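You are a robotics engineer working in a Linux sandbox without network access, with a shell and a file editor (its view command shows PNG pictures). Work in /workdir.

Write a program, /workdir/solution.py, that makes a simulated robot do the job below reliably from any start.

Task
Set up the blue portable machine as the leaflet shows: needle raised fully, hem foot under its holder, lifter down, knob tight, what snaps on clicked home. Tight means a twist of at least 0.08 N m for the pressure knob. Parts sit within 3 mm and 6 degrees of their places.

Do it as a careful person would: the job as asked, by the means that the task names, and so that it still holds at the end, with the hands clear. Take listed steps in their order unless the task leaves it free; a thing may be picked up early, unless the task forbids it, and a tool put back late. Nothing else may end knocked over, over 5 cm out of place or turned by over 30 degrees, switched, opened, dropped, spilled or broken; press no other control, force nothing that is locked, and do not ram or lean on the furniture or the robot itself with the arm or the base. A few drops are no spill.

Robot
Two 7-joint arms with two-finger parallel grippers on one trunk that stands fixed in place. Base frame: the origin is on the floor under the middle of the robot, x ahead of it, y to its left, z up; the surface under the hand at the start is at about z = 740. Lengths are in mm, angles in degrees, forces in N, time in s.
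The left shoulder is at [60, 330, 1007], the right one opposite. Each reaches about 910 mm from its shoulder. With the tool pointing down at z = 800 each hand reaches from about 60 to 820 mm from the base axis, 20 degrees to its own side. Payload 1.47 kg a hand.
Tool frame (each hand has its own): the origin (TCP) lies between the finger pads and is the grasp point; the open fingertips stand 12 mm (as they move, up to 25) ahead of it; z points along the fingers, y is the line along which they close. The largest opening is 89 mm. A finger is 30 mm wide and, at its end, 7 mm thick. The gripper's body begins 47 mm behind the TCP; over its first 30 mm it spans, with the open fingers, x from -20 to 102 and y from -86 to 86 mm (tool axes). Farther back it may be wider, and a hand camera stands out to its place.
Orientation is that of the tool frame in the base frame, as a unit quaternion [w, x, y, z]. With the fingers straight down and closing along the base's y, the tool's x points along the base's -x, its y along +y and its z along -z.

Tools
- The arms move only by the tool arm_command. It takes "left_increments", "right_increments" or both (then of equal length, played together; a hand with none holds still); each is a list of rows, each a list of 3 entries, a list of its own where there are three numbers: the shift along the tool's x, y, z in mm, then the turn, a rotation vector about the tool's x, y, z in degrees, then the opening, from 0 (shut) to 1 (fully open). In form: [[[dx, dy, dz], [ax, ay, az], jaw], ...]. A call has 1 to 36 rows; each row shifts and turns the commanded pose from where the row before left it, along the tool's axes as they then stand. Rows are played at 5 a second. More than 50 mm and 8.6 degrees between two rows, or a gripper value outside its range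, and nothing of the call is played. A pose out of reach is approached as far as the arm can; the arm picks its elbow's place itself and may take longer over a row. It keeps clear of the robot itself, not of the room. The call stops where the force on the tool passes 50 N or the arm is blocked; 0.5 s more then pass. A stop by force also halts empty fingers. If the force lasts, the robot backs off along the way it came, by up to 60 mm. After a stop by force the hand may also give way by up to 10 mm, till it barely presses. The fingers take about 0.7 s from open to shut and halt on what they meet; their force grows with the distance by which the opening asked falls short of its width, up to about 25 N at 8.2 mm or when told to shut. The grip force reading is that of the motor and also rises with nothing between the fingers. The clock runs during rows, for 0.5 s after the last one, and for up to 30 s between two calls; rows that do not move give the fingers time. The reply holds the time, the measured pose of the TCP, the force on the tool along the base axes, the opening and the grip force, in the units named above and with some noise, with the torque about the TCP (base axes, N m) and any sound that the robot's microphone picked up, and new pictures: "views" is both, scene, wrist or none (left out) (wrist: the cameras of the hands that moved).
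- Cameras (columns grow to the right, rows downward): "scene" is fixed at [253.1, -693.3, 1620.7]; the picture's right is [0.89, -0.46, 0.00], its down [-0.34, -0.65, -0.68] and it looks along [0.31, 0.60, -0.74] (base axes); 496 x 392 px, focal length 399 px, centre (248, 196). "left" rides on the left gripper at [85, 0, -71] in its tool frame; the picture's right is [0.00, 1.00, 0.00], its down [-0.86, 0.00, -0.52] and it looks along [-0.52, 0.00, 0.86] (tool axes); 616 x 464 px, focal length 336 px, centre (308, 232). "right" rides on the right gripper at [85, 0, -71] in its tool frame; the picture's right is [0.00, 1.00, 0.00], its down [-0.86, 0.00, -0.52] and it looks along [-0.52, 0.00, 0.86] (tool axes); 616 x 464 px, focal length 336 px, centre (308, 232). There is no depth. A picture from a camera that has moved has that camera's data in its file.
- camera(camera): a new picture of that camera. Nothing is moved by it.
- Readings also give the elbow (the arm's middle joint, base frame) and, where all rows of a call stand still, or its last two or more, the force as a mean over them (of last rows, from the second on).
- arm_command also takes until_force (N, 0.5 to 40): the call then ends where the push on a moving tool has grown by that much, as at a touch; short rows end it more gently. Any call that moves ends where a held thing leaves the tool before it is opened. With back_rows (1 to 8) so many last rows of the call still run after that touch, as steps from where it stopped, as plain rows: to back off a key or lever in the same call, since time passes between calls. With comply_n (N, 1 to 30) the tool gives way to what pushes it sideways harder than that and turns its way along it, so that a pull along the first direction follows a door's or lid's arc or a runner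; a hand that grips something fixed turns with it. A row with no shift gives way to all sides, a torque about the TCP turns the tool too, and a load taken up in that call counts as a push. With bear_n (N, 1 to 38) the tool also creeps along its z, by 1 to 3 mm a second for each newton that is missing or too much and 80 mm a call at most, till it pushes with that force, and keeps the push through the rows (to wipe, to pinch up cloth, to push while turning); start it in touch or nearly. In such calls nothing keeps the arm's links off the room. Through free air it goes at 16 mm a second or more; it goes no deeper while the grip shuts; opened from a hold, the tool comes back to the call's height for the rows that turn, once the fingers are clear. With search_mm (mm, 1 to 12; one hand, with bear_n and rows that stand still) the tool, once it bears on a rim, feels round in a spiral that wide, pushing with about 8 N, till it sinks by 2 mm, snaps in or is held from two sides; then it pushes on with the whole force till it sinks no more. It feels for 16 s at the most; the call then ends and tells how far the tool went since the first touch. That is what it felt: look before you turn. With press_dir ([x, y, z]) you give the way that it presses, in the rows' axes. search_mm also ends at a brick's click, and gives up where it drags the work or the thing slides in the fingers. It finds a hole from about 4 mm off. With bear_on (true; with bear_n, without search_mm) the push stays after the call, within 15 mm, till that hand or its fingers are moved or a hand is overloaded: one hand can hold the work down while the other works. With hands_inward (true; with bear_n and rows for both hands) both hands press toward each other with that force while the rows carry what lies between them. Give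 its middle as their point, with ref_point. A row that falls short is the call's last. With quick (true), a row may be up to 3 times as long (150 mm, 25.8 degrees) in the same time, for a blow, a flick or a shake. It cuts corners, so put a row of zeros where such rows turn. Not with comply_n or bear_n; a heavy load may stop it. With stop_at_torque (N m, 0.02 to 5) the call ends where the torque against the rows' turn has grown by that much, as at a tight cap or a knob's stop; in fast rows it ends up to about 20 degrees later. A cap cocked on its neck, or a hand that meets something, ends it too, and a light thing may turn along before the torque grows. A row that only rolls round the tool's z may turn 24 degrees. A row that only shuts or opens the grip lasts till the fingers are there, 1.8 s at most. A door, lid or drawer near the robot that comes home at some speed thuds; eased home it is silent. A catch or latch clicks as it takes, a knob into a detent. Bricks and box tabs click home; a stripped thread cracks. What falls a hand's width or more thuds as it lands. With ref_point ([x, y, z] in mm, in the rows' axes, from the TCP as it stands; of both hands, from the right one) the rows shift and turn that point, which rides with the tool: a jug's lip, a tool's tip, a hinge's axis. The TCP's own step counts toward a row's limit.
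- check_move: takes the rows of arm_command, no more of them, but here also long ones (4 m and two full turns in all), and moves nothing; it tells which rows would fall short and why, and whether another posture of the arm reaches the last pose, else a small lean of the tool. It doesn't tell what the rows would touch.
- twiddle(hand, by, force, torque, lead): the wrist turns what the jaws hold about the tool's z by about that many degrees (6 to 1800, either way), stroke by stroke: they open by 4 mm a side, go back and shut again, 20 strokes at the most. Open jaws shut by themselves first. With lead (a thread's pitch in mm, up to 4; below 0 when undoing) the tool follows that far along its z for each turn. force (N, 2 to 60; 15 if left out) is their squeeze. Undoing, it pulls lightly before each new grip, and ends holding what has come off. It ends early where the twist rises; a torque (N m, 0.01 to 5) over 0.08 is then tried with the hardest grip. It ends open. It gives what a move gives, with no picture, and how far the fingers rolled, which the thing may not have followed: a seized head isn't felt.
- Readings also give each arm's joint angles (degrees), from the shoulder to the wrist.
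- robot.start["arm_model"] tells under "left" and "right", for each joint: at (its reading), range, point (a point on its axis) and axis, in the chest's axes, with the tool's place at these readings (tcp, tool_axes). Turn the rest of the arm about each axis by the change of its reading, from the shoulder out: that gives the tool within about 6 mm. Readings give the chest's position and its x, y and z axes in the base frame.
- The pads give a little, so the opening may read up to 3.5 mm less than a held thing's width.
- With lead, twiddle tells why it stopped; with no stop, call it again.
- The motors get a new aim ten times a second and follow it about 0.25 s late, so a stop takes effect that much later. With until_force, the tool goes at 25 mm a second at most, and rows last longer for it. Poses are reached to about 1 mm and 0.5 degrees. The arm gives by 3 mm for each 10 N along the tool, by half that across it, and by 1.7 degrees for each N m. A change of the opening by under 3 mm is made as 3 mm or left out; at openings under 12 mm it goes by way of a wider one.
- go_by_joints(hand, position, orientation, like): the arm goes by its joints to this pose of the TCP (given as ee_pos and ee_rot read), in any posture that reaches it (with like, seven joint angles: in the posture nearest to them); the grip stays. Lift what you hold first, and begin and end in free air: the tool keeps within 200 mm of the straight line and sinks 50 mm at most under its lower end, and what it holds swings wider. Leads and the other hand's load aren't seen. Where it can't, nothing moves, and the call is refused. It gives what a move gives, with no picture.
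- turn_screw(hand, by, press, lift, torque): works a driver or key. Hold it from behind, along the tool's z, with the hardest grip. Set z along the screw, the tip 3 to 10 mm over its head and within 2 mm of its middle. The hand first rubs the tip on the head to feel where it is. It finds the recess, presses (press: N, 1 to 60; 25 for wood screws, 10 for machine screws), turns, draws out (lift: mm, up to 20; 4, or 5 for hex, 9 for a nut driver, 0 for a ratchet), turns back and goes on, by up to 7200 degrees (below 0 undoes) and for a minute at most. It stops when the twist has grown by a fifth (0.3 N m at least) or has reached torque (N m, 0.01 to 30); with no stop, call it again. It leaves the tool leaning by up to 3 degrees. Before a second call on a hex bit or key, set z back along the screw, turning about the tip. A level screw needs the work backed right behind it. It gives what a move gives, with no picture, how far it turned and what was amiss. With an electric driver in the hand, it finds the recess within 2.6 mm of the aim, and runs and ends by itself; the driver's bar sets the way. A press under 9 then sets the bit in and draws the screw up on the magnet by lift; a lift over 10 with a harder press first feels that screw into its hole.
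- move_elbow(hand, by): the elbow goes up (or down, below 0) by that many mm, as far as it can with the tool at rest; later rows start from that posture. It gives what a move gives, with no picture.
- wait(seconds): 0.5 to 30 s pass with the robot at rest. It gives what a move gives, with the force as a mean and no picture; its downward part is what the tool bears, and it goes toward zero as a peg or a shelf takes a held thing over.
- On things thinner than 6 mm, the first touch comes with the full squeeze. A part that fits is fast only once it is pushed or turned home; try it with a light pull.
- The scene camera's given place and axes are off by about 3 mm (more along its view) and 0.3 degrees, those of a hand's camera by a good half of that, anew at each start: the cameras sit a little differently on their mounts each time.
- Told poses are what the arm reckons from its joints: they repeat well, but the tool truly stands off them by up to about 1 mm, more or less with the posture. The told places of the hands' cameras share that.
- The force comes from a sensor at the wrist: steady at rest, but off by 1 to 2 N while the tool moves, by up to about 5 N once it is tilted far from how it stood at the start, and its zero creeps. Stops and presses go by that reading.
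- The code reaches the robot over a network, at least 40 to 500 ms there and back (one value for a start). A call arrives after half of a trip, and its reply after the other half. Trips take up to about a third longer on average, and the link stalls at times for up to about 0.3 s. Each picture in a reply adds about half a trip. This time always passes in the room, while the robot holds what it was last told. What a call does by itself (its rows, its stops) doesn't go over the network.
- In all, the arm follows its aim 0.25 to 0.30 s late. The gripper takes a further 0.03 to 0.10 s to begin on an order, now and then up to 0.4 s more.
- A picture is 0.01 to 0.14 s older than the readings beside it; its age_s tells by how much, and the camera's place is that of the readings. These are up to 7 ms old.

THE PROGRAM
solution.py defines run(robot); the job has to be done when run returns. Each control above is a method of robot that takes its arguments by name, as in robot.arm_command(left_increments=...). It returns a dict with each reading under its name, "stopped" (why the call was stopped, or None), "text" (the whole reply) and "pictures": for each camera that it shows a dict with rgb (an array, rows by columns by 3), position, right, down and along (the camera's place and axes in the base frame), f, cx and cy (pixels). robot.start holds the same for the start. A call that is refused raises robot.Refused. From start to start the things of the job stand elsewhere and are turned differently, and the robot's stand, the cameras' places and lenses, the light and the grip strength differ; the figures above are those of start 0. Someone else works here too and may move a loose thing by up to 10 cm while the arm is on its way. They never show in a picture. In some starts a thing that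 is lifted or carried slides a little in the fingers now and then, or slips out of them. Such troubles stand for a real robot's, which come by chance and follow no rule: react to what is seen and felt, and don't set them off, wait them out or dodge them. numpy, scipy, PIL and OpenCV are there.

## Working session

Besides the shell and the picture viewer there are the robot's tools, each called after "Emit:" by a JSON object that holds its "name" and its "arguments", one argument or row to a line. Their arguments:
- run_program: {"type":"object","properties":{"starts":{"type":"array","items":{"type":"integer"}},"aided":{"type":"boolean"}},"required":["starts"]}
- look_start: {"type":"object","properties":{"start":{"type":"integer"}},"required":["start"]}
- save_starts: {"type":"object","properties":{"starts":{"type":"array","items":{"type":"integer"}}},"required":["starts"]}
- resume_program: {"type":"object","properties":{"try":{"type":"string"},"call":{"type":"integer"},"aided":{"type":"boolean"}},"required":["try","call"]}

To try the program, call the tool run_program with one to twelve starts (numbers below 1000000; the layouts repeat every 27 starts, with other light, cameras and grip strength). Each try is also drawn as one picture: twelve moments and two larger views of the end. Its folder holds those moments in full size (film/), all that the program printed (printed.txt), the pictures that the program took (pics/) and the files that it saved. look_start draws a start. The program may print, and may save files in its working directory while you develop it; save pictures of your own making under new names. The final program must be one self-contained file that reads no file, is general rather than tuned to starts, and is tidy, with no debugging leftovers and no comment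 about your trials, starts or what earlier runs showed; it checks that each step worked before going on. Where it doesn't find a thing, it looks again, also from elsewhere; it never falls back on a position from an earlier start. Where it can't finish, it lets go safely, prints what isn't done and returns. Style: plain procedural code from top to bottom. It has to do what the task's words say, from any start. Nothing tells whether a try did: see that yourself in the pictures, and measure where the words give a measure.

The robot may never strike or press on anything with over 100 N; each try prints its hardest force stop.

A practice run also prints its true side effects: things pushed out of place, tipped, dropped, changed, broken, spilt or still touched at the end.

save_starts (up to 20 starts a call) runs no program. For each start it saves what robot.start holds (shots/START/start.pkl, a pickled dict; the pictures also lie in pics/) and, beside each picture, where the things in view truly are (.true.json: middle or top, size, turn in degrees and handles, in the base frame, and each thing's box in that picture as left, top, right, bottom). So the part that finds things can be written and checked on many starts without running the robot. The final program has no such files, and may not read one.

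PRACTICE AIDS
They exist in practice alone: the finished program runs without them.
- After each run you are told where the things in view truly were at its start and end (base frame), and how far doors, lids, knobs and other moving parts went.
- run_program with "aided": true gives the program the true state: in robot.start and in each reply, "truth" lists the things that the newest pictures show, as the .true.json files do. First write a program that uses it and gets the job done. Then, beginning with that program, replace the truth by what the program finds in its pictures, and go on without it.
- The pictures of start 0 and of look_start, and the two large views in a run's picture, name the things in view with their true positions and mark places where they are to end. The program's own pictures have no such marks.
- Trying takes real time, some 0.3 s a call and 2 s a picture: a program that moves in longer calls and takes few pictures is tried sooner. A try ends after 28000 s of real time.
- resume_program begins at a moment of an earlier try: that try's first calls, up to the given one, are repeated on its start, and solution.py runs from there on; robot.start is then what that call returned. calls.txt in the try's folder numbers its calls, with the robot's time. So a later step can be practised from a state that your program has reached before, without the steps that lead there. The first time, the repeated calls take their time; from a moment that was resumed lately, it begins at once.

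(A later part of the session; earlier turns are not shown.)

```bash
cd /workdir; cat src/m_job.py src/g_parts.py; cat x14.py; cat dev.py
```

```text
# ---------------------------------------------------------------- the job

TRIES = 9


def part_step(name, kind, seat, holds, entry, **more):
    """One part of the leaflet.

    seat: its place in the machine's frame; entry: how high over that it first meets the machine;
    stuck: from what height on it has not found its way in; past: how far beyond the seat the fingers may aim;
    rise, up, back: where the tool waits over the seat and looks from; push: the forces that it gets while still held;
    press: the opening and the height at which fingertips can press on it; topples: it may be let go only once it is fast;
    swings: angles by which the tool must be able to turn about the seat."""
    step = dict(name=name, kind=kind, seat=flat(*seat), holds=holds, other_holds=[], entry=entry, stuck=3.5, past=2.5,
                rise=entry + 12, up=8, back=48, slide=0, free=seat[2] > TOP, swings=(), snaps=False, push=(), press=None,
                topples=False, place=put_on, finish=see_home)
    return {**step, **more}


def part_steps():
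    """The parts in the leaflet's order."""
    def holds(width, height, *leans):
        return [hold(width, height, lean, cost=25 * k) for k, lean in enumerate(leans)]

    def on_post(side, z):
        return (*SOCKETS[side][:2], z)

    cover_holds = [hold(5.2, 4.4, lean, 0, RIB, yaw, range(-57, 58, 3), cost=abs(lean - 25))
                   for yaw in (0, 180) for lean in (10, 25, 38, 50, 56, 62)]
    cover_holds += [hold(25.2, 4.4, lean, 0, RIB, yaw + skew, cost=abs(lean - 25) + 3 * abs(skew) + 20)
                    for yaw in (90, -90) for skew in range(-27, 28, 9) for lean in (10, 25, 38, 52, 60)]
    extension_holds = {yaw: [hold(57, 26, lean, x, 0, yaw, (0, -10, 10), cost=abs(x) + abs(lean - 25))
                             for lean in (0, 25, 40, 55) for x in (0, -20, 20)] for yaw in (0, 180)}
    end_holds = [hold(57, 37, lean, x, 0, yaw, (0, -10, 10, -20, 20), cost=100 + abs(x))
                 for lean in (0, 3, 15, 40, 60) for x in (-46, -36, 36, 46) for yaw in (0, 180)]
    foot_holds = [hold(12.5, -1.5, lean, 7, 0, yaw, range(-30, 31, 10), cost=lean) for yaw in (0, 180) for lean in (10, 25, 45, 60)]
    return [
        part_step('bobbin case', 'case', (0, 0, 38.5), holds(32.5, 7.5, 52), 6, rise=32, press=(24, 13)),
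        part_step('wound bobbin', 'bobbin', (0, 0, 42.2), holds(20.8, 6.5, 52), 9.5, rise=28, stuck=7, past=-3.8, thread='red'),
        part_step('hook cover', 'cover', (0, 0, 58.5), [hold(5.2, 4.4, 52, 1, RIB)], 4, other_holds=cover_holds,
                  back=62, stuck=2.8, snaps=True, press=(0, 3)),
        part_step('bed extension', 'extension', (33, 71.5, 12), extension_holds[0], 7, other_holds=extension_holds[180] + end_holds,
                  rise=25, slide=17, back=70, up=35, finish=push_along),
        part_step('empty bobbin', 'bobbin', WINDER, holds(20.8, 1.2, 40, 52, 64), 17.5,
                  stuck=6, snaps=True, push=(25,), press=(8, 11.5), thread=None),
        part_step('pressure knob', 'knob', STUD, holds(26, 3, 27, 38), 15, stuck=10, swings=(45, -45), finish=tighten),
        *[part_step(side + ' spool post', 'post', on_post(side, 238.5), holds(6, 14, 42, 54), 8.5,
                    stuck=5.5, snaps=True, push=(25, 31, 37), press=(8, 13), topples=True) for side in HANDS],
        *[part_step(side + ' felt', 'felt', on_post(side, 251.5), holds(29.5, -1.5, 40, 52), 62, stuck=25, press=(10, 5)) for side in HANDS],
        *[part_step(colour + ' reel', 'reel', on_post(side, 256.5), holds(30, 14, 40, 52), 57, stuck=25, press=(10, 42), thread=colour)
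          for side, colour in zip(HANDS, ('red', 'yellow'))],
        *[part_step(side + ' spool cap', 'cap', on_post(side, 298.5), holds(14, 4.5, 40, 52), 15,
                    stuck=11, snaps=True, push=(18,), press=(16, 4)) for side in HANDS],
        part_step('hem foot', 'foot', (46.2, 0, BED), [hold(12.5, -1.5, 67, 2)], 0,
                  other_holds=foot_holds, rise=2, back=60, up=22, place=slip_under, finish=set_straight),
    ]


def fit(step):
    """Bring a part to its seat, unless it was last seen there, and make it fast."""
    if not S['placed'] or any(map(holding, HANDS)):
        S['placed'] = []
        step['place'](fetch(step), step)
    step['finish'](step)


def persist(action, *what):
    """Do something, trying again after trouble."""
    moved = False
    for S['setbacks'] in range(TRIES):
        try:
            if moved:
                find_machine()
                moved = False
            return action(*what)
        except Trouble as trouble:
            for hand in HANDS:
                holding(hand)
                back_out(hand)
            if S['setbacks'] == TRIES - 1:
                raise
            print('Trying again:', trouble)
            moved = moved or isinstance(trouble, Moved)


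def run(robot):
    *steps, foot = part_steps()
    todo = [(step['name'], fit, step) for step in steps] + [('needle', raise_needle), (foot['name'], fit, foot), ('lifter', lower_lifter)]
    try:
        begin(robot)
        notice(find_machine(), PARTS, S['machine'][:3, 3], 450)
        S['views'] = [survey(*view) for view in AROUND[2::-1]]
        while todo:
            persist(*todo[0][1:])
            todo.pop(0)
    except Trouble as trouble:
        print('Giving up: %s. Not done: %s.' % (trouble, ', '.join(job[0] for job in todo)))
    for hand in HANDS:
        try:
            if holding(hand):
                set_down(hand)
            park(hand)
        except Trouble as trouble:
            print('While clearing the hands:', trouble)


# ---------------------------------------------------------------- what the parts look like
# Each part's frame lies on its underside, turned as the machine's frame when the part is in its place.
# edges: what shows from above; level: the height of the main ones; drums: (radius, from, to) of round bodies;
# patches: points on and around the part with the colours that they may have; size: half length, half width, height;
# stands: the heights over the table at which the part may stand in its tray.

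COLOURS = dict(white=(0.07, -0.13, 0.65, 0.17, 0.17, 0.55), pale=(0.09, -0.15, 0.5, 0.17, 0.19, 0.6),
               grey=(0.05, -0.09, -0.25, 0.13, 0.15, 0.65), dark=(0.08, -0.14, -0.8, 0.22, 0.22, 0.9),
               dim=(0, -0.1, -1.2, 0.8, 0.8, 1.7), metal=(0.08, -0.12, 0.4, 0.25, 0.28, 1.1),
               green=(-0.6, -0.58, -0.5, 0.35, 0.3, 0.8), mint=(-0.36, -0.15, -0.3, 0.28, 0.15, 1.1),
               blue=(-0.27, 0.14, 0.0, 0.24, 0.16, 1.0), wood=(0.3, -0.41, -0.3, 0.16, 0.18, 1.0),
               red=(1.1, -0.1, -0.5, 0.6, 0.4, 1.3), yellow=(0.3, -1.3, -0.3, 0.3, 0.65, 1.3))


def ring(r, z):
    return arc(vec(0, 0, z), r, int(12 + 2.4 * r))


def round_part(rims, drums, patches, tray, stands=(4,)):
    size = np.max(drums, 0)[[0, 0, 2]]
    patches = [(ring(r, z), colour) for r, z, colour in patches] + [(ring(size[0] + 6, 0), tray + ' wood')]
    return dict(edges=np.vstack([ring(*rim) for rim in rims]), level=rims[0][1], drums=drums, patches=patches,
                size=size, boxes=[(-r, r, -r, r, low, high) for r, low, high in drums], stands=stands, yaws=[0])


def flat_part(edges, level, patches, boxes, stands, yaws):
    return dict(edges=np.vstack(edges), level=level, drums=[], patches=patches,
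                size=np.max(boxes, 0)[1::2], boxes=boxes, stands=stands, yaws=yaws)


RIB = -22.9
FOOT_OUTLINE = [(17.6, 7.9), (0, 8.2), (-5.2, 7.9), (-10.1, 6.5), (-12.5, 4.8), (-12.4, 1.4), (-17.6, 1.4), (-17.7, -2.6),
                (-11, -2.8), (-3.4, -3.6), (-1.2, -6.4), (17.6, -6.6)]
FOOT_BARS = np.array([(-2.2, y, 1.2) for y in (-2, -1, 0, 1, 2)] + [(18.4, y, 1.9) for y in (-5.5, -4.5, 5, 6, 7)])
PARTS = {
    'case': round_part([(16.15, 13), (12.25, 13)], [(16.15, 0, 13)], [(14, 13, 'dark')], 'mint'),
    'bobbin': round_part([(10.3, 11.5), (2.85, 11.5)], [(10.3, 0, 11.5)], [(6.8, 11.5, 'white'), (0.6, 11.5, 'dim')], 'mint'),
    'knob': round_part([(11, 16), (12.85, 13.8)], [(12.85, 0, 13.8), (11, 0, 16)], [(8, 16, 'metal'), (1, 16, 'metal')], 'mint'),
    'post': round_part([(7.9, 13), (2.55, 74.3)], [(7.9, 10, 13), (2.9, 0, 74)],
                       [(5.5, 13, 'pale'), (0.5, 45, 'pale grey'), (0.5, 73, 'pale')], 'grey', (7,)),
    'felt': round_part([(14.9, 5), (3.3, 5)], [(14.9, 0, 5)], [(10, 5, 'green')], 'grey', (12, 4)),
    'reel': round_part([(15, 42), (4.3, 42)], [(15, 0, 42)], [(12, 42, 'white'), (7, 42, 'white')], 'grey'),
    'cap': round_part([(15.6, 4), (6.9, 14), (3, 14)], [(15.6, 0, 4), (6.9, 0, 14)], [(12, 4, 'dark'), (5, 14, 'dark')], 'grey'),
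    'foot': flat_part(
        [outline([(x, y, 1.2) for x, y in FOOT_OUTLINE], 1.2), line((19, -6.3, 2.6), (19, 7.7, 2.6), 12), rectangle(-3.2, -1.1, -3.3, 3.4, 1.2, 1)], 1.2,
        [(rectangle(2, 15, -3, 6, 2), 'metal'), (line((-5, -1, 2), (-15, -0.5, 2)), 'metal')]
        + [(line(a, b), 'mint wood') for a, b in (((-18, 13, 0), (22, 13, 0)), ((-18, -11, 0), (22, -11, 0)), ((24, -8, 2), (24, 10, 2)))],
        [(-18, 19, -6.6, 8, 0, 5)], (16, 4), range(0, 360, 8)),
    'cover': flat_part(
        [rectangle(-24.3, 24.3, -36.5, 36.5, z) for z in (3, 0)] + [rectangle(-12.6, 12.6, RIB - 2.6, RIB + 2.6, 12, 2)], 3,
        [(rectangle(-19, 19, -12, 31, 3), 'grey'), (rectangle(-20, 20, -33, -14, 3), 'grey')]
        + [(side, 'mint wood') for side in np.array_split(rectangle(-30, 30, -42, 42, 2), 4)],
        [(-24.3, 24.3, -36.5, 36.5, 0, 3), (-12.6, 12.6, RIB - 2.6, RIB + 2.6, 3, 12)], (0,), range(0, 180, 6)),
    'extension': flat_part(
        [line((-64.4, -28.3, 49.3), (64.4, -28.3, 49.3), 36), line((-45.4, 28.3, 49.3), (45.4, 28.3, 49.3), 26)]
        + [line((x, -28.3, 49.3), (x, 9.3, 49.3), 12) for x in (-64.4, 64.4)]
        + [arc(vec(x, 9.3, 49.3), 19, 9, a, a + 90) for x, a in ((45.4, 0), (-45.4, 90))], 49.3,
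        [(rectangle(-55, 55, -20, 18, 50, 8), 'white'), (rectangle(-30, 30, -5, 5, 50, 8), 'white'),
         (rectangle(-80, 80, -44, 44, 25, 8), 'mint wood')],
        [(-65, 65, -28.5, 28.5, 0, 50)], (0,), range(0, 180, 4)),
}
PARTS['post']['held'] = dict(edges=np.vstack([ring(2.55, 74.3), arc(13 * Z, 7.9, 140), arc(13 * Z, 2.5, 20)]), drums=[(2.2, 13, 74)])
ROUND = [kind for kind in PARTS if PARTS[kind]['drums']]
def run(robot):
    foot = part_steps()[-1]
    try:
        begin(robot)
        notice(find_machine(), PARTS, S['machine'][:3, 3], 450)
        S['views'] = [survey(*AROUND[k]) for k in (2, 0)]
        def wave(step):
            hand = fetch(step)
            S[hand]['held']['tried'] = False
            t0 = DEV['clock']; log('WAVE grip width', S[hand]['width'], 'z', here(hand)[2, 3])
            try:
                for k in range(10):
                    for p, h in (((430, 200, 850), 30), ((450, -20, 900), -10)):
                        q = best_posture(hand, [pose(p, aim(h, 67))], obstacles())[0]
                        park(other(hand)); travel(hand, q)
                measure_held(hand, look(hand))
            finally:
                log('WAVE end after %.0f s' % (DEV['clock'] - t0), 'w', S[hand]['width'])
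            set_down(hand, [(hand, step['holds'][0])])
        for _ in range(3):
            persist(wave, foot)
    except Exception:
        print(traceback.format_exc())

# ---- development only
import time, pickle, traceback, base64
np.set_printoptions(precision=1, suppress=True, linewidth=200)
KEYS = {(359, 157, 1155): 0, (352, 172, 1133): 1, (380, 92, 1154): 2, (392, 246, 1094): 3, (366, 140, 1112): 4, (383, 87, 1076): 5, (373, 118, 1132): 6, (415, 205, 1081): 7, (337, 201, 1166): 8, (340, 195, 1162): 9, (363, 147, 1155): 10, (372, 122, 1126): 11, (361, 152, 1139): 12, (332, 208, 1182): 13, (362, 147, 1136): 14, (444, 336, 1121): 15, (362, 150, 1138): 16, (346, 184, 1172): 17, (370, 128, 1103): 18, (349, 176, 1119): 19}
DEV = dict(n=-1, pic=-1, h='left', log=open('log.txt', 'w'), clock=0, fit=None)
_print = print
def log(*a):
    _print(*a, file=DEV['log'], flush=True)
def print(*a):
    _print(*a); log('!!', *a)
def start_id(robot):
    p = np.array(robot.start['left_ee_pos'])
    return next((n for k, n in KEYS.items() if np.abs(p - k).max() < 2), None)
_note = note
def note(reply):
    r = _note(reply)
    DEV['n'] += 1; DEV['clock'] = reply['clock']
    extra = [l for l in reply['text'].split('\n') if not l.startswith(('left_', 'right_', 'left joints', 'right joints', 'clock', 'chest', 'It is shown', 'truth', 'stops so far'))]
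    h = DEV['h']
    if DEV['n']:
        log('  #%d t%.0f %s' % (DEV['n'], reply['clock'], h[0]), S[h]['T'][:3, 3], 'F', S[h]['force'], 'tz %.2f' % (S[h]['torque'] @ S[h]['T'][:3, 2]), 'w', S[h]['width'], DEV.pop('what', ''), ' | '.join(extra).replace('; the commanded pose is now the measured one', '')[:300])
    return r
_play = play
def play(hand, rows, **o):
    DEV['h'] = hand; DEV['what'] = ' '.join('%s=%s' % (k, v) for k, v in o.items() if k != 'press_dir')
    return _play(hand, rows, **o)
_travel = travel
def travel(hand, goal):
    DEV['h'] = hand; DEV['what'] = 'travel'
    if type(S['robot']).__name__ != 'Spy':
        rb = S['robot']; g = rb.go_by_joints
        class Spy:
            spied = True
            def __getattr__(self, k): return getattr(rb, k)
            def go_by_joints(self, **k):
                q0 = S[k['hand']]['joints']
                try: r = g(**k)
                except rb.Refused as e:
                    log('   refused', q0.round().tolist(), np.round(k['like']).tolist(), str(e)[:300]); raise
                q = np.array(r[k['hand'] + '_joint angles'])
                if np.abs(q - k['like']).max() > 6: log('   OTHER POSTURE', q0.round().tolist(), np.round(k['like']).tolist(), q.round().tolist())
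                return r
        S['robot'] = Spy()
    r = _travel(hand, goal)
    if not r: log('travel refused')
    return r
_look = look
def look(h):
    p = _look(h); DEV['n'] += 1; DEV['pic'] += 1; p['n'] = DEV['pic']
    log('  #%d P%d picture %s w %.1f' % (DEV['n'], p['n'], h, S[h]['width']))
    return p
_fit_edges = fit_edges
def fit_edges(pics, models, *a, **k):
    x, share = _fit_edges(pics, models, *a, **k)
    DEV['fit'] = pics, models(x), share
    DEV['fits'] = DEV.get('fits', [])[-20:] + [DEV['fit']]
    return x, share
def overlay(tag):
    pics, models, share = DEV['fit']
    pic = pics[-1]; uv = project(pic, models[-1][:, :3]); ok = shows(pic, models[-1][:, :3])
    if not ok.any(): ok[:] = True
    r = np.clip(np.ptp(uv[ok], axis=0).max() / 2 + 15, 50, 260); s = 200 / r; o = (uv[ok].max(0) + uv[ok].min(0)) / 2 - r
    im = cv2.warpAffine(pic['rgb'][:, :, ::-1], np.array([[s, 0, -o[0] * s], [0, s, -o[1] * s]]), (400, 400), flags=cv2.INTER_CUBIC)
    im = np.clip(255 * (im / 255 * 1.1) ** 0.8, 0, 255).astype(np.uint8)
    for p, k in zip(np.clip((uv - o) * s, -999, 999), ok):
        cv2.circle(im, (int(p[0] * 8), int(p[1] * 8)), 7, (0, 255, 0) if k else (0, 0, 255), -1, cv2.LINE_AA, 3)
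    cv2.putText(im, '%d %s %.2f' % (pic.get('n', -1), tag, share), (3, 14), 0, 0.5, (0, 255, 255), 1)
    cv2.imwrite('dbg_%03d_%s.jpg' % (pic.get('n', -1), tag), im)
    return share
def six(T):
    return np.r_[T[:3, 3], rotvec(T[:3, :3])]
def wrapped(f, after):
    def g(*a, **k):
        t = time.process_time()
        try: r = f(*a, **k)
        except Trouble as e:
            after(e, time.process_time() - t, *a); raise
        after(r, time.process_time() - t, *a)
        return r
    return g
def bad(r): return isinstance(r, Trouble)
calibrate = wrapped(calibrate, lambda r, t, h: (log('mount', h, S[h]['mount'].tolist()), log('cast', h, S[h]['cast'].tolist())))
find_machine = wrapped(find_machine, lambda r, t: bad(r) or log('machine', [*map(float, S['machine'][:3, 3].round(2)), round(float(yaw_of(S['machine'])), 2)]))
notice = wrapped(notice, lambda r, t, *a: log('notice %.1fs' % t, ' '.join('%s(%d,%d,%d|%d %.2f%s)' % (v['kind'], *v['T'][:3, 3], yaw_of(v['T']), v['score'], ' ' + (thread_of(v) or '') if v['kind'] in ('bobbin', 'reel') else '') for v in r)))
locate = wrapped(locate, lambda r, t, pics, kind, *a: log('locate', kind, six(r[0]), '%.2f' % r[1], overlay('loc') and ''))
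find_marks = wrapped(find_marks, lambda r, t, *a: log('marks', r if bad(r) else r[0], '%.2f' % overlay('marks'), 'M', S['machine'][:3, 3], '%.2f' % yaw_of(S['machine'])))
begin_at = wrapped(begin_at, lambda r, t, o, what, *a: log('begin_at', what, '%.1fs' % t, r if bad(r) else (r['hand'], 'cost %d' % r['cost'], 'head %d lean %d' % (np.degrees(np.arctan2(*ahead(r['way'][-1])[1::-1])), np.degrees(np.arccos(np.clip(-r['way'][-1][2, 2], -1, 1)))), S[r['hand']]['joints'].round().tolist())))
_measure_held = measure_held
def measure_held(hand, pic):
    try: return _measure_held(hand, pic)
    finally:
        held = S[hand]['held']
        if held:
            P = pic['tool'] @ inv(held['G']); share = max(f[2] for f in DEV['fits'] if f[0][-1].get('n') == pic['n'])
            DEV['fit'] = [pic], [placed(P, edges_seen(PARTS[held['kind']], P, pic))], share
            log('held moved', six(held['first'] @ inv(held['G'])), '%.2f' % overlay('held'))
height_over = wrapped(height_over, lambda r, t, *a: log('   height %.1f' % r))
gauge = wrapped(gauge, lambda r, t, h, *a: bad(r) or log('gauged %.1f' % sunk(S[h]['held'])))
press_on = wrapped(press_on, lambda r, t, *a: log('pressed', a[2], r if bad(r) else '%.1f' % r))
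twist_on = wrapped(twist_on, lambda r, t, *a: log('   twist %.3f' % r))
def best_overlay(tag):
    DEV['fit'] = max([f for f in DEV['fits'] if f[0][-1].get('n') == DEV['pic']] or DEV['fits'], key=lambda f: f[2])
    return overlay(tag)
inspect = wrapped(inspect, lambda r, t, step: log('inspect', r if bad(r) else six(r[1]), '%.2f' % best_overlay('insp')))
foot_offset = wrapped(foot_offset, lambda r, t, *a: log('foot offset', r if bad(r) else six(r)))
note_fitted = wrapped(note_fitted, lambda r, t, step, Q: log('fitted' if not bad(r) else 'NOT FITTED', step['name'], six(Q), 'clicks', S['clicks']))
mark_angle = wrapped(mark_angle, lambda r, t, pic: log('mark', r))
lifter_angle = wrapped(lifter_angle, lambda r, t, pic: log('lifter', r))
_persist = persist
def persist(action, *what):
    log('=====', action.__name__, what[0]['name'] if what else '', 'call', DEV['n'], 't %.0f' % DEV['clock'], 'cpu %.0f' % time.process_time())
    pickle.dump({k: v for k, v in S.items() if k not in ('robot', 'views')}, open('state_%04d.pkl' % DEV['n'], 'wb'))
    return _persist(action, *what)
_run = run
def run(robot):
    try: _run(robot)
    except Exception: print(traceback.format_exc())
    log('===== END t %.0f cpu %.0f' % (DEV['clock'], time.process_time()))
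def only(robot, names, views=(2, 1, 0)):
    steps = {s['name']: s for s in part_steps()}
    try:
        begin(robot)
        notice(find_machine(), PARTS, S['machine'][:3, 3], 450)
        S['views'] = [survey(*AROUND[k]) for k in views]
        for name in names:
            try: persist(fit, steps[name]) if name in steps else persist(globals()[name])
            except Trouble as e:
                print('Not done:', name, e); S['placed'] = []
                if any(S[h]['held'] for h in HANDS): break
        for hand in HANDS: park(hand)
    except Exception:
        print(traceback.format_exc())
    _print('\n' * 2000)

def resume(robot, state=None, **jaw):
    S.update(robot=robot, clicks=0, setbacks=0, machine=None, room=None, things=[], trays=[], fitted=[], placed=[], lost=None, sore=[])
    for hand in HANDS: S[hand] = dict(jaw=WIDEST, held=None, way=None, mount=np.zeros(6), cast=np.zeros(3))
    if state: S.update(pickle.loads(base64.b64decode(state)))
    note(robot.start)
    for hand in HANDS: S[hand]['jaw'] = jaw.get(hand, S[hand]['width'])
```

```bash
cd /workdir; cat src/h_find.py src/i_look.py
```

```text
# ---------------------------------------------------------------- finding things

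SURE = 0.55


def likeness(tones, colours):
    """How well tones (red and blue over green, and brightness, as logarithms) match any of the named colours, 0 to 1."""
    ranges = [np.reshape(COLOURS[colour], (2, 3)) for colour in colours.split()]
    return np.max([np.exp(-np.sum(((tones - middle) / spread) ** 4, -1)) for middle, spread in ranges], 0)


def coloured(pic, points, colour, unseen=0.0):
    """The share of those points in view that have the colour; it tends to unseen where few of them are in view."""
    seen = shows(pic, points)
    missing = max(0, 0.3 * len(seen) - seen.sum())
    return (np.sum(likeness(sample(pic['tone'], project(pic, points)), colour) * seen) + unseen * missing) / (seen.sum() + missing)


def glitter(pic, T):
    """How busy with mirror images a foot at T is in the calmest of its thirds, 0 to 1."""
    points = np.array([[(x + k, y, 2) for k in range(8) for y in np.linspace(*span, 10)]
                       for x, span in ((-10, (-2, 4)), (0, (-5, 6)), (9, (-5, 6)))])
    shades = [sample(pic['tone'], project(pic, at(T, points + 1.5 * d)))[..., 2] for d in (X, -X, Y, -Y)]
    return np.mean(np.tanh(np.ptp(shades, axis=0) / 0.4) * shows(pic, at(T, points)), 1).min()


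def colour_match(pic, kind, T, deck):
    """How well the colours on a part at T, and on the table around it as far as that shows, are what they should be."""
    if deck and kind == 'foot':
        return np.clip(3.3 * glitter(pic, T) - 1.3, 0, 1)
    patches = [(at(T, p[:, :3]), colour) for p, colour in PARTS[kind]['patches'] if not (deck and 'wood' in colour)]
    return np.prod([min(1.0, 0.1 + 1.4 * coloured(pic, p, colour, 0.5 * ('wood' in colour))) for p, colour in patches])


def in_sight(points, eye, shape):
    """Which points the round bodies of a part do not hide from the eye; all in the part's frame."""
    sight, seen = eye - points, np.ones(len(points), bool)
    for r, low, high in shape['drums']:
        for z in np.linspace(low, high, 4 + int(high - low) // 3):
            s = (z - points[:, 2]) / sight[:, 2]
            seen &= (s < 1e-3) | (np.linalg.norm(points[:, :2] + s[:, None] * sight[:, :2], axis=1) > r + 0.2)
    return seen


def edges_seen(shape, T, pic):
    """The edges of a thing at pose T that the thing itself does not hide from the camera."""
    model, eye = shape['edges'], at(inv(T), pic['T'][:3, 3])
    p = model[:, :3]
    seen = in_sight(p, eye, shape)
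    if not p[:, 2].all():
        wall = np.sum(np.cross(model[:, 3:], Z) * (eye - p), 1) > 0
        seen = np.where(p[:, 2] == 0, wall, ~wall | (p[:, 2] != shape['level']))
    return model[seen]


def fit_part(pics, shape, T, spread, reaches=(4, 2.5, 1.5)):
    """The pose near T that fits the pictures, and how well; spread is in the part's axes, mm and degrees."""
    models = [edges_seen(shape, T, pic) for pic in pics]
    x, share = fit_edges(pics, lambda x: [placed(T @ nudge(x), m) for m in models], spread, reaches)
    return T @ nudge(x), share


def spots(pic, edges, z, yaws, centre, half):
    """The level poses (at height z, within half of centre) at which most of these edges lie on the picture's."""
    cell = max(0.5, np.linalg.norm(vec(*centre[:2], z) - pic['T'][:3, 3]) / pic['f'], np.abs(edges[:, :2]).max() / 45)
    n = int(np.linalg.norm(edges[:, :2], axis=1).max() / cell) + 3
    k = np.arange(-int(half / cell) - n, int(half / cell) + n + 1) * cell
    grid = np.stack(np.broadcast_arrays(centre[0] + k[:, None], centre[1] + k[None, :], z), -1)
    image = np.log(cv2.GaussianBlur(sample(pic['soft'], project(pic, grid)), (0, 0), 0.8) + 20)
    gx, gy = np.gradient(image, axis=(0, 1))
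    weight = cv2.erode(shows(pic, grid).astype(np.uint8), np.ones((3, 3), np.uint8)) / (np.sum(gx ** 2 + gy ** 2, -1) + 0.004)
    field = [(f * weight).astype(np.float32) for f in (np.sum(gy ** 2 - gx ** 2, -1), -2 * np.sum(gx * gy, -1))]
    best, turned = np.full(weight.shape, -1.0), np.zeros(weight.shape)
    for yaw in yaws:
        e = placed(flat(0, 0, 0, yaw), edges)
        kernels = np.zeros((2, 2 * n + 1, 2 * n + 1), np.float32)
        i, j = (np.round(e[:, :2] / cell).astype(int) + n).T
        for kernel, value in zip(kernels, (e[:, 3] ** 2 - e[:, 4] ** 2, 2 * e[:, 3] * e[:, 4])):
            np.add.at(kernel, (i, j), value / len(e))
        score = sum(cv2.filter2D(f, -1, kernel, borderType=cv2.BORDER_CONSTANT) for f, kernel in zip(field, kernels))
        turned[score > best] = yaw
        best = np.maximum(best, score)
    i, j = np.nonzero((best >= cv2.dilate(best, np.ones((7, 7), np.uint8))) & (best > 0.12))
    return [flat(*grid[i[m], j[m]], turned[i[m], j[m]]) for m in np.argsort(-best[i, j])[:80]]


def flips(kind):
    return (0, 180) if kind in ('cover', 'extension') else (0,)


def on_deck(T, deck):
    """Whether T lies within the deck's bounds, and not on the feed slots, which look much like a foot."""
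    x, y, _ = at(inv(S['machine']), T[:3, 3])
    return DECKS[deck][0] < x < DECKS[deck][1] and DECKS[deck][2] < y < DECKS[deck][3] and not (deck == BED and np.hypot(x - 46, y) < 13)


def candidates(pic, kind, centre, half, deck):
    """Where a part of this kind may stand in the picture, as pairs of score and pose."""
    shape, out = PARTS[kind], []
    main = shape['edges'][np.abs(shape['edges'][:, 2] - shape['level']) < 1.9]
    lean = 8 if kind == 'cover' else 0.1
    places = spots(pic, main, TABLE + (deck or shape['stands'][0]) + shape['level'], shape['yaws'], centre, half)
    places = [P @ flat(0, 0, -shape['level'], yaw) for P in places if on_deck(P, deck) for yaw in flips(kind)]
    for T in [T for T in places if colour_match(pic, kind, T, deck) > 0.2][:8]:
        T, share = fit_part([pic], shape, T, (3, 3, 1 if deck else 5, lean, lean, 0.01 if kind in ROUND else 5), (5, 3, 2, 1.5))
        support = edge_support(pic, placed(T, edges_seen(shape, T, pic)))
        out.append((np.sqrt(support * share) * colour_match(pic, kind, T, deck) * (0.8 if kind == 'knob' else 1), T))
    return out


def radius(kind):
    return PARTS[kind]['size'][:2].max()


def apart(A, B):
    return np.linalg.norm(A[:2, 3] - B[:2, 3])


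def thread(pic, kind, T):
    """How red and how yellow the side of a bobbin or reel is, where it faces the camera."""
    r, _, height = PARTS[kind]['size']
    toward = np.degrees(np.arctan2(*(pic['T'][:2, 3] - T[:2, 3])[::-1]))
    points = np.vstack([arc(T[:3, 3] + k * height * Z, r - 1.2, 9, toward - 45, toward + 45)[:, :3] for k in (0.15, 0.3, 0.45)])
    return {colour: coloured(pic, points, colour) for colour in ('red', 'yellow')}


def masked(pic, T, boxes):
    """The picture with these boxes, given in the frame T, masked."""
    pic = dict(pic, hidden=pic['hidden'].copy())
    for box in boxes:
        corners = at(T, corners_of(*box))
        edges = np.linspace(corners[:, None], corners[None], 30).reshape(-1, 3)
        front = edges[at(inv(pic['T']), edges)[:, 2] > 15]
        if len(front):
            veil(pic, front)
    return pic


def in_the_open(pic, deck=0):
    """The picture with the leaflet masked, and all of the machine that stands higher than the deck."""
    for kind, T in S['fitted']:
        pic = masked(pic, S['machine'] @ T, [box for box in PARTS[kind]['boxes'] if T[2, 3] + box[5] > deck + 1])
    return masked(masked(pic, S['machine'], [box for box in BODY if box[5] > deck]), S['machine'] @ LEAFLET[0], LEAFLET[1:])


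def notice(pic, kinds, centre, half, deck=0):
    """Bring the list of loose things up to date with these kinds around the centre, on the table also the round ones; gives those seen."""
    pic, kinds, found, kept = in_the_open(pic, deck), sorted({*kinds, *([] if deck else ROUND)}), [], []
    seen = [(score, kind, T) for kind in kinds for score, T in candidates(pic, kind, centre, half, deck)]
    for score, kind, T in sorted(seen, key=lambda c: -c[0]):
        if score > 0.42 and all(apart(T, t['T']) > 0.7 * max(radius(kind), radius(t['kind'])) for t in found):
            found.append(dict(kind=kind, T=T, deck=deck, score=score, checked=False, **thread(pic, kind, T)))
    for old in S['things']:
        same = [t for t in found if t['kind'] == old['kind'] and apart(t['T'], old['T']) < 12]
        for t in same:
            t.update({key: max(t[key], old[key]) for key in ('red', 'yellow', 'score', 'checked')})
        near = np.linalg.norm(old['T'][:3, 3] - pic['T'][:3, 3]) < (260 if old['score'] > SURE else 480)
        near = near and old['deck'] == deck and np.abs(old['T'][:2, 3] - centre[:2]).max() < half
        gone = near and old['kind'] in kinds and shows(pic, at(old['T'], PARTS[old['kind']]['edges'][:, :3])).mean() > 0.8
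        if not same and not gone:
            kept.append(old)
    S['things'] = found + kept
    for t in [] if deck else found:
        spot = vec(*t['T'][:2, 3], TABLE)
        if coloured(pic, spot + ring(radius(t['kind']) + 8, 0)[:, :3], 'wood') < 0.3 and all(np.linalg.norm(spot - p) > 30 for p in S['trays']):
            S['trays'].append(spot)
    return found


def seen_at(pic, shape, T, z):
    """The level pose at height z that looks like T in the picture."""
    top = on_level(pic, project(pic, at(T, shape['level'] * Z)), z + shape['level'])
    return flat(*top[:2], z, yaw_of(T))


def locate(pics, kind, T, deck):
    """The exact pose of a loose part near T, from pictures taken close by, and how well it fits."""
    shape, pics, floor = PARTS[kind], [in_the_open(pic, deck) for pic in pics], TABLE + deck
    twist = 0.01 if kind in ROUND else 4
    if kind == 'cover':
        level = [seen_at(pics[0], shape, T, floor + z) for z in (0, 6, 12)]
        guesses = level + [level[1] @ nudge(vec(0, 0, 2, a, b, 0)) for a, b in ((12, 0), (-12, 0), (0, 16), (0, -16))]
        fits = [fit_part(pics, shape, G @ flat(0, 0, 0, yaw), (4, 4, 6, 10, 10, 4), (8, 5, 3, 1.5)) for G in guesses for yaw in (0, 180)]
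        T, share = max(fits, key=lambda fit: fit[1])
        if T[2, 2] < np.cos(np.radians(3)) or T[2, 3] > floor + 3:
            return T, share
    T, share = fit_part(pics, shape, flat(*T[:3, 3], yaw_of(T)), (3, 3, 5, 0.01, 0.01, twist), (7, 4, 2.5, 1.5))
    around = arc(vec(*T[:2, 3], TABLE), radius(kind) + 8, 40)[:, :3]
    stands = [0] if deck or max(coloured(pic, around, 'wood') for pic in pics) > 0.7 else shape['stands']
    fits = [fit_part(pics, shape, seen_at(pics[0], shape, T, floor + z), (3, 3, 0.01, 0.01, 0.01, twist)) for z in stands]
    Q, best = fits[np.argmax([fit[1] - (0.1 if len(pics) > 1 else 0.4) * k for k, fit in enumerate(fits)])]
    return (T, share) if len(pics) > 1 and share > best + 0.1 and abs(T[2, 3] - Q[2, 3]) > 4 else (Q, best)


def marks_seen(pic, M):
    """The edges of the machine at pose M, and of the parts on it, as far as those parts do not hide them."""
    eye, marks = at(inv(M), pic['T'][:3, 3]), MARKS
    for kind, T in S['fitted']:
        if kind == 'cover':
            marks = marks[np.any(np.abs(marks[:, :2]) > (25, 37), 1) | (marks[:, 2] > TOP - 1)]
        marks = marks[in_sight(at(inv(T), marks[:, :3]), at(inv(T), eye), PARTS[kind])]
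        marks = np.vstack([marks, placed(T, edges_seen(PARTS[kind], M @ T, pic))])
    return marks


def machine_in(pic):
    """The middle of the largest blue patch, and the machine's pose if its top shows whole; None for what is not seen."""
    mask = cv2.morphologyEx((likeness(pic['tone'], 'blue') > 0.4).astype(np.uint8), cv2.MORPH_OPEN, np.ones((5, 5), np.uint8))
    count, labels, stats, _ = cv2.connectedComponentsWithStats(mask)
    large = [k for k in range(1, count) if stats[k, 4] > 1500]
    if not large:
        return None, None
    points = on_level(pic, np.argwhere(np.isin(labels, large))[::7, ::-1], TABLE + TOP)[:, :2]
    (x, y), (a, b), yaw = cv2.minAreaRect(points.astype(np.float32))
    if not 255 < max(a, b) < 330:
        return vec(x, y), None
    M = flat(x, y, TABLE, (yaw + 90 * (a > b) + 90) % 180 - 90) @ flat(min(a, b) / 2 - 92.3, 108, 0)
    edges = marks_seen(pic, M)
    edges = edges[edges[:, 2] > TOP - 1]
    guesses = [M @ flat(dx, dy, 0, dyaw) for dx in range(-9, 10, 3) for dy in range(-15, 16, 3) for dyaw in (-2, 0, 2)]
    M = guesses[np.argmax(edge_support(pic, np.array([placed(G, edges) for G in guesses]), 2.0))]
    x, share = fit_edges([pic], lambda x: [placed(M @ flat(*x), edges)], (4, 4, 0.01, 2), (6, 4, 2.5, 1.5))
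    return points.mean(0), M @ flat(*x) if share > 0.45 else None


# ---------------------------------------------------------------- looking around

AROUND = [(-40, 270, 340), (0, -390, 340), (-190, -20, 340), (200, 0, 470), (200, -260, 470),
          (-210, 270, 340), (-210, -320, 340), (60, 400, 340), (130, -480, 340), (-120, -560, 340)]
ON_MACHINE = [(10, 10, 210, BED), (10, -140, 230, BED), (55, -50, 230, TOP), (55, -170, 230, TOP), (30, 75, 230, 12)]


def bearing(hand, point):
    return np.degrees(np.arctan2(*(point - SHOULDER[hand])[1::-1]))


def ahead(T):
    """The level direction in which a leaning tool points."""
    return unit((T[:3, 0] + T[:3, 2]) * (1, 1, 0))


def view_pose(target, distance, R):
    """The tool's pose, with these axes, at which its camera looks at the target from that distance."""
    camera = pose(R=R) @ MOUNT
    return pose(target - camera[:3, 2] * distance - camera[:3, 3], R)


def look_at(target, distance, leans=(31, 40), hands=HANDS):
    options = [dict(hand=hand, way=[view_pose(target, distance + more, aim(heading, lean))], width=S[hand]['width'], margin=12,
                    cost=0.5 * abs(heading) + more + 3 * abs(lean - leans[0]) + 0.1 * np.linalg.norm(target - SHOULDER[hand]),
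                    **({} if S[hand]['held'] else dict(gape=WIDEST)))
               for hand in hands for lean in leans for heading in range(-75, 76, 15) for more in (0, 70)]
    return look(begin_at(options, 'a place to look from')['hand'])


def calibrate(hand):
    for shift in (0 * X, -50 * X, 60 * Z, 80 * X):
        go(hand, shifted(here(hand), shift))
        pic = look(hand)
        mount = mount_error(pic)
        if mount is not None:
            S[hand].update(mount=mount, cast=colour_cast(pic))
            return
    raise Trouble('the %s camera does not show its own fingers clearly' % hand)


def begin(robot):
    S.update(robot=robot, clicks=0, setbacks=0, machine=None, room=None, things=[], trays=[], fitted=[], placed=[], lost=None, sore=[], views=[])
    for hand in HANDS:
        S[hand] = dict(jaw=WIDEST, held=None, way=None, mount=np.zeros(6), cast=np.zeros(3))
    note(robot.start)
    for hand in HANDS:
        S[hand]['rest'] = S[hand]['joints']
    for hand in HANDS:
        rest = pose((440, 0.95 * SHOULDER[hand][1], 1130), aim(0, 31))
        S[hand]['rest'] = best_posture(hand, [rest], obstacles())[0]
        park(hand)
        calibrate(hand)
        park(hand)


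def find_machine():
    """Look down on the table till the machine's top shows whole; gives that picture."""
    for y in (30, 250, -250):
        target = vec(590, y, TABLE)
        for distance in (500, 540, 470):
            pic = look_at(target, distance)
            middle, M = machine_in(pic)
            if M is not None:
                S.update(machine=M, room=pose(M[:3, 3]) if S['room'] is None else S['room'])
                return pic
            if middle is None:
                break
            target = vec(middle[0] - 30, middle[1], TABLE)
    raise Trouble('the blue machine is not to be seen')


def glance(target, distance, leans, kinds, reach, deck):
    """Note the loose things of these kinds within reach of a target; gives the picture, or None if there is no way to take it."""
    try:
        pic = look_at(target, distance, leans)
    except Trouble as trouble:
        print('A view is left out:', trouble)
        return None
    notice(pic, kinds, target, reach, deck)
    return pic


def survey(x, y, distance, deck=0, kinds=PARTS):
    """Look for loose things around a point of the machine's frame."""
    leans = (52, 60) if deck == BED else (40, 31, 48) if x > 150 else (31, 40)
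    return glance(at(S['machine'], (x, y, deck)), distance, leans, kinds if deck else PARTS, 230, deck)


def thread_of(thing):
    return max(('red', 'yellow'), key=thing.get) if max(thing['red'], thing['yellow']) > 0.15 else None


def seek(step):
    """The known things that may be the step's part; till there is one, looks around, first where a part was last lost."""
    views = [(*view, 0) for view in AROUND] + ON_MACHINE
    if S['lost'] is not None:
        views = sorted(views + [(*S['lost'][:2], 300, 0)], key=lambda view: np.linalg.norm(S['lost'][:2] - view[:2]))
    views += [(x + 40, y + 50, distance - 60, 0) for x, y, distance in AROUND]
    while True:
        things = [thing for thing in S['things'] if thing['kind'] == step['kind']]
        fitting = [thing for thing in things if thread_of(thing) == step.get('thread', thread_of(thing))]
        unsure = [thing for thing in things if not (thread_of(thing) or thing['checked'])]
        if any(thing['score'] > SURE or len(views) <= len(AROUND) for thing in fitting):
            return fitting
        if unsure:
            unsure[0]['checked'] = True
            glance(unsure[0]['T'][:3, 3], 200, (62, 0) if 'thread' in step else (31, 48), [step['kind']], 130, unsure[0]['deck'])
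        elif views:
            survey(*views.pop(0), [step['kind']])
        else:
            raise Trouble('the %s is not to be seen' % step['name'])


def find_marks(pic, centre, least=0.4):
    """Correct the machine's pose by what the picture shows of it around a point of its frame."""
    M = flat(*S['machine'][:2, 3], TABLE, yaw_of(S['machine']))
    marks = marks_seen(pic, M)
    marks = marks[np.all(np.abs(marks[:, :3] - centre) < (75, 75, 90), 1)]
    if centre[2] < TOP - 20:
        pic = masked(pic, M, BODY[:1])
        marks = marks[(marks[:, 2] > 25) | (centre[1] > 45)]

    def model(x):
        return placed(M @ pose(centre) @ flat(*x) @ pose(-centre), marks)

    grid = [vec(x, y, 0, 0) for x in np.arange(-6, 6.1, 0.75) for y in np.arange(-6, 6.1, 0.75)]
    support = edge_support(pic, np.array([model(x) for x in grid])) - 0.006 * np.linalg.norm(grid, axis=1)
    x, share = fit_edges([pic], lambda x: [model(x)], (3, 3, 0.6, 0.4), (3, 2, 1.5), grid[np.argmax(support)])
    if share < least:
        raise Moved('the machine does not show where it stood')
    S['machine'] = M @ pose(centre) @ flat(*x) @ pose(-centre)
    return x, share
```

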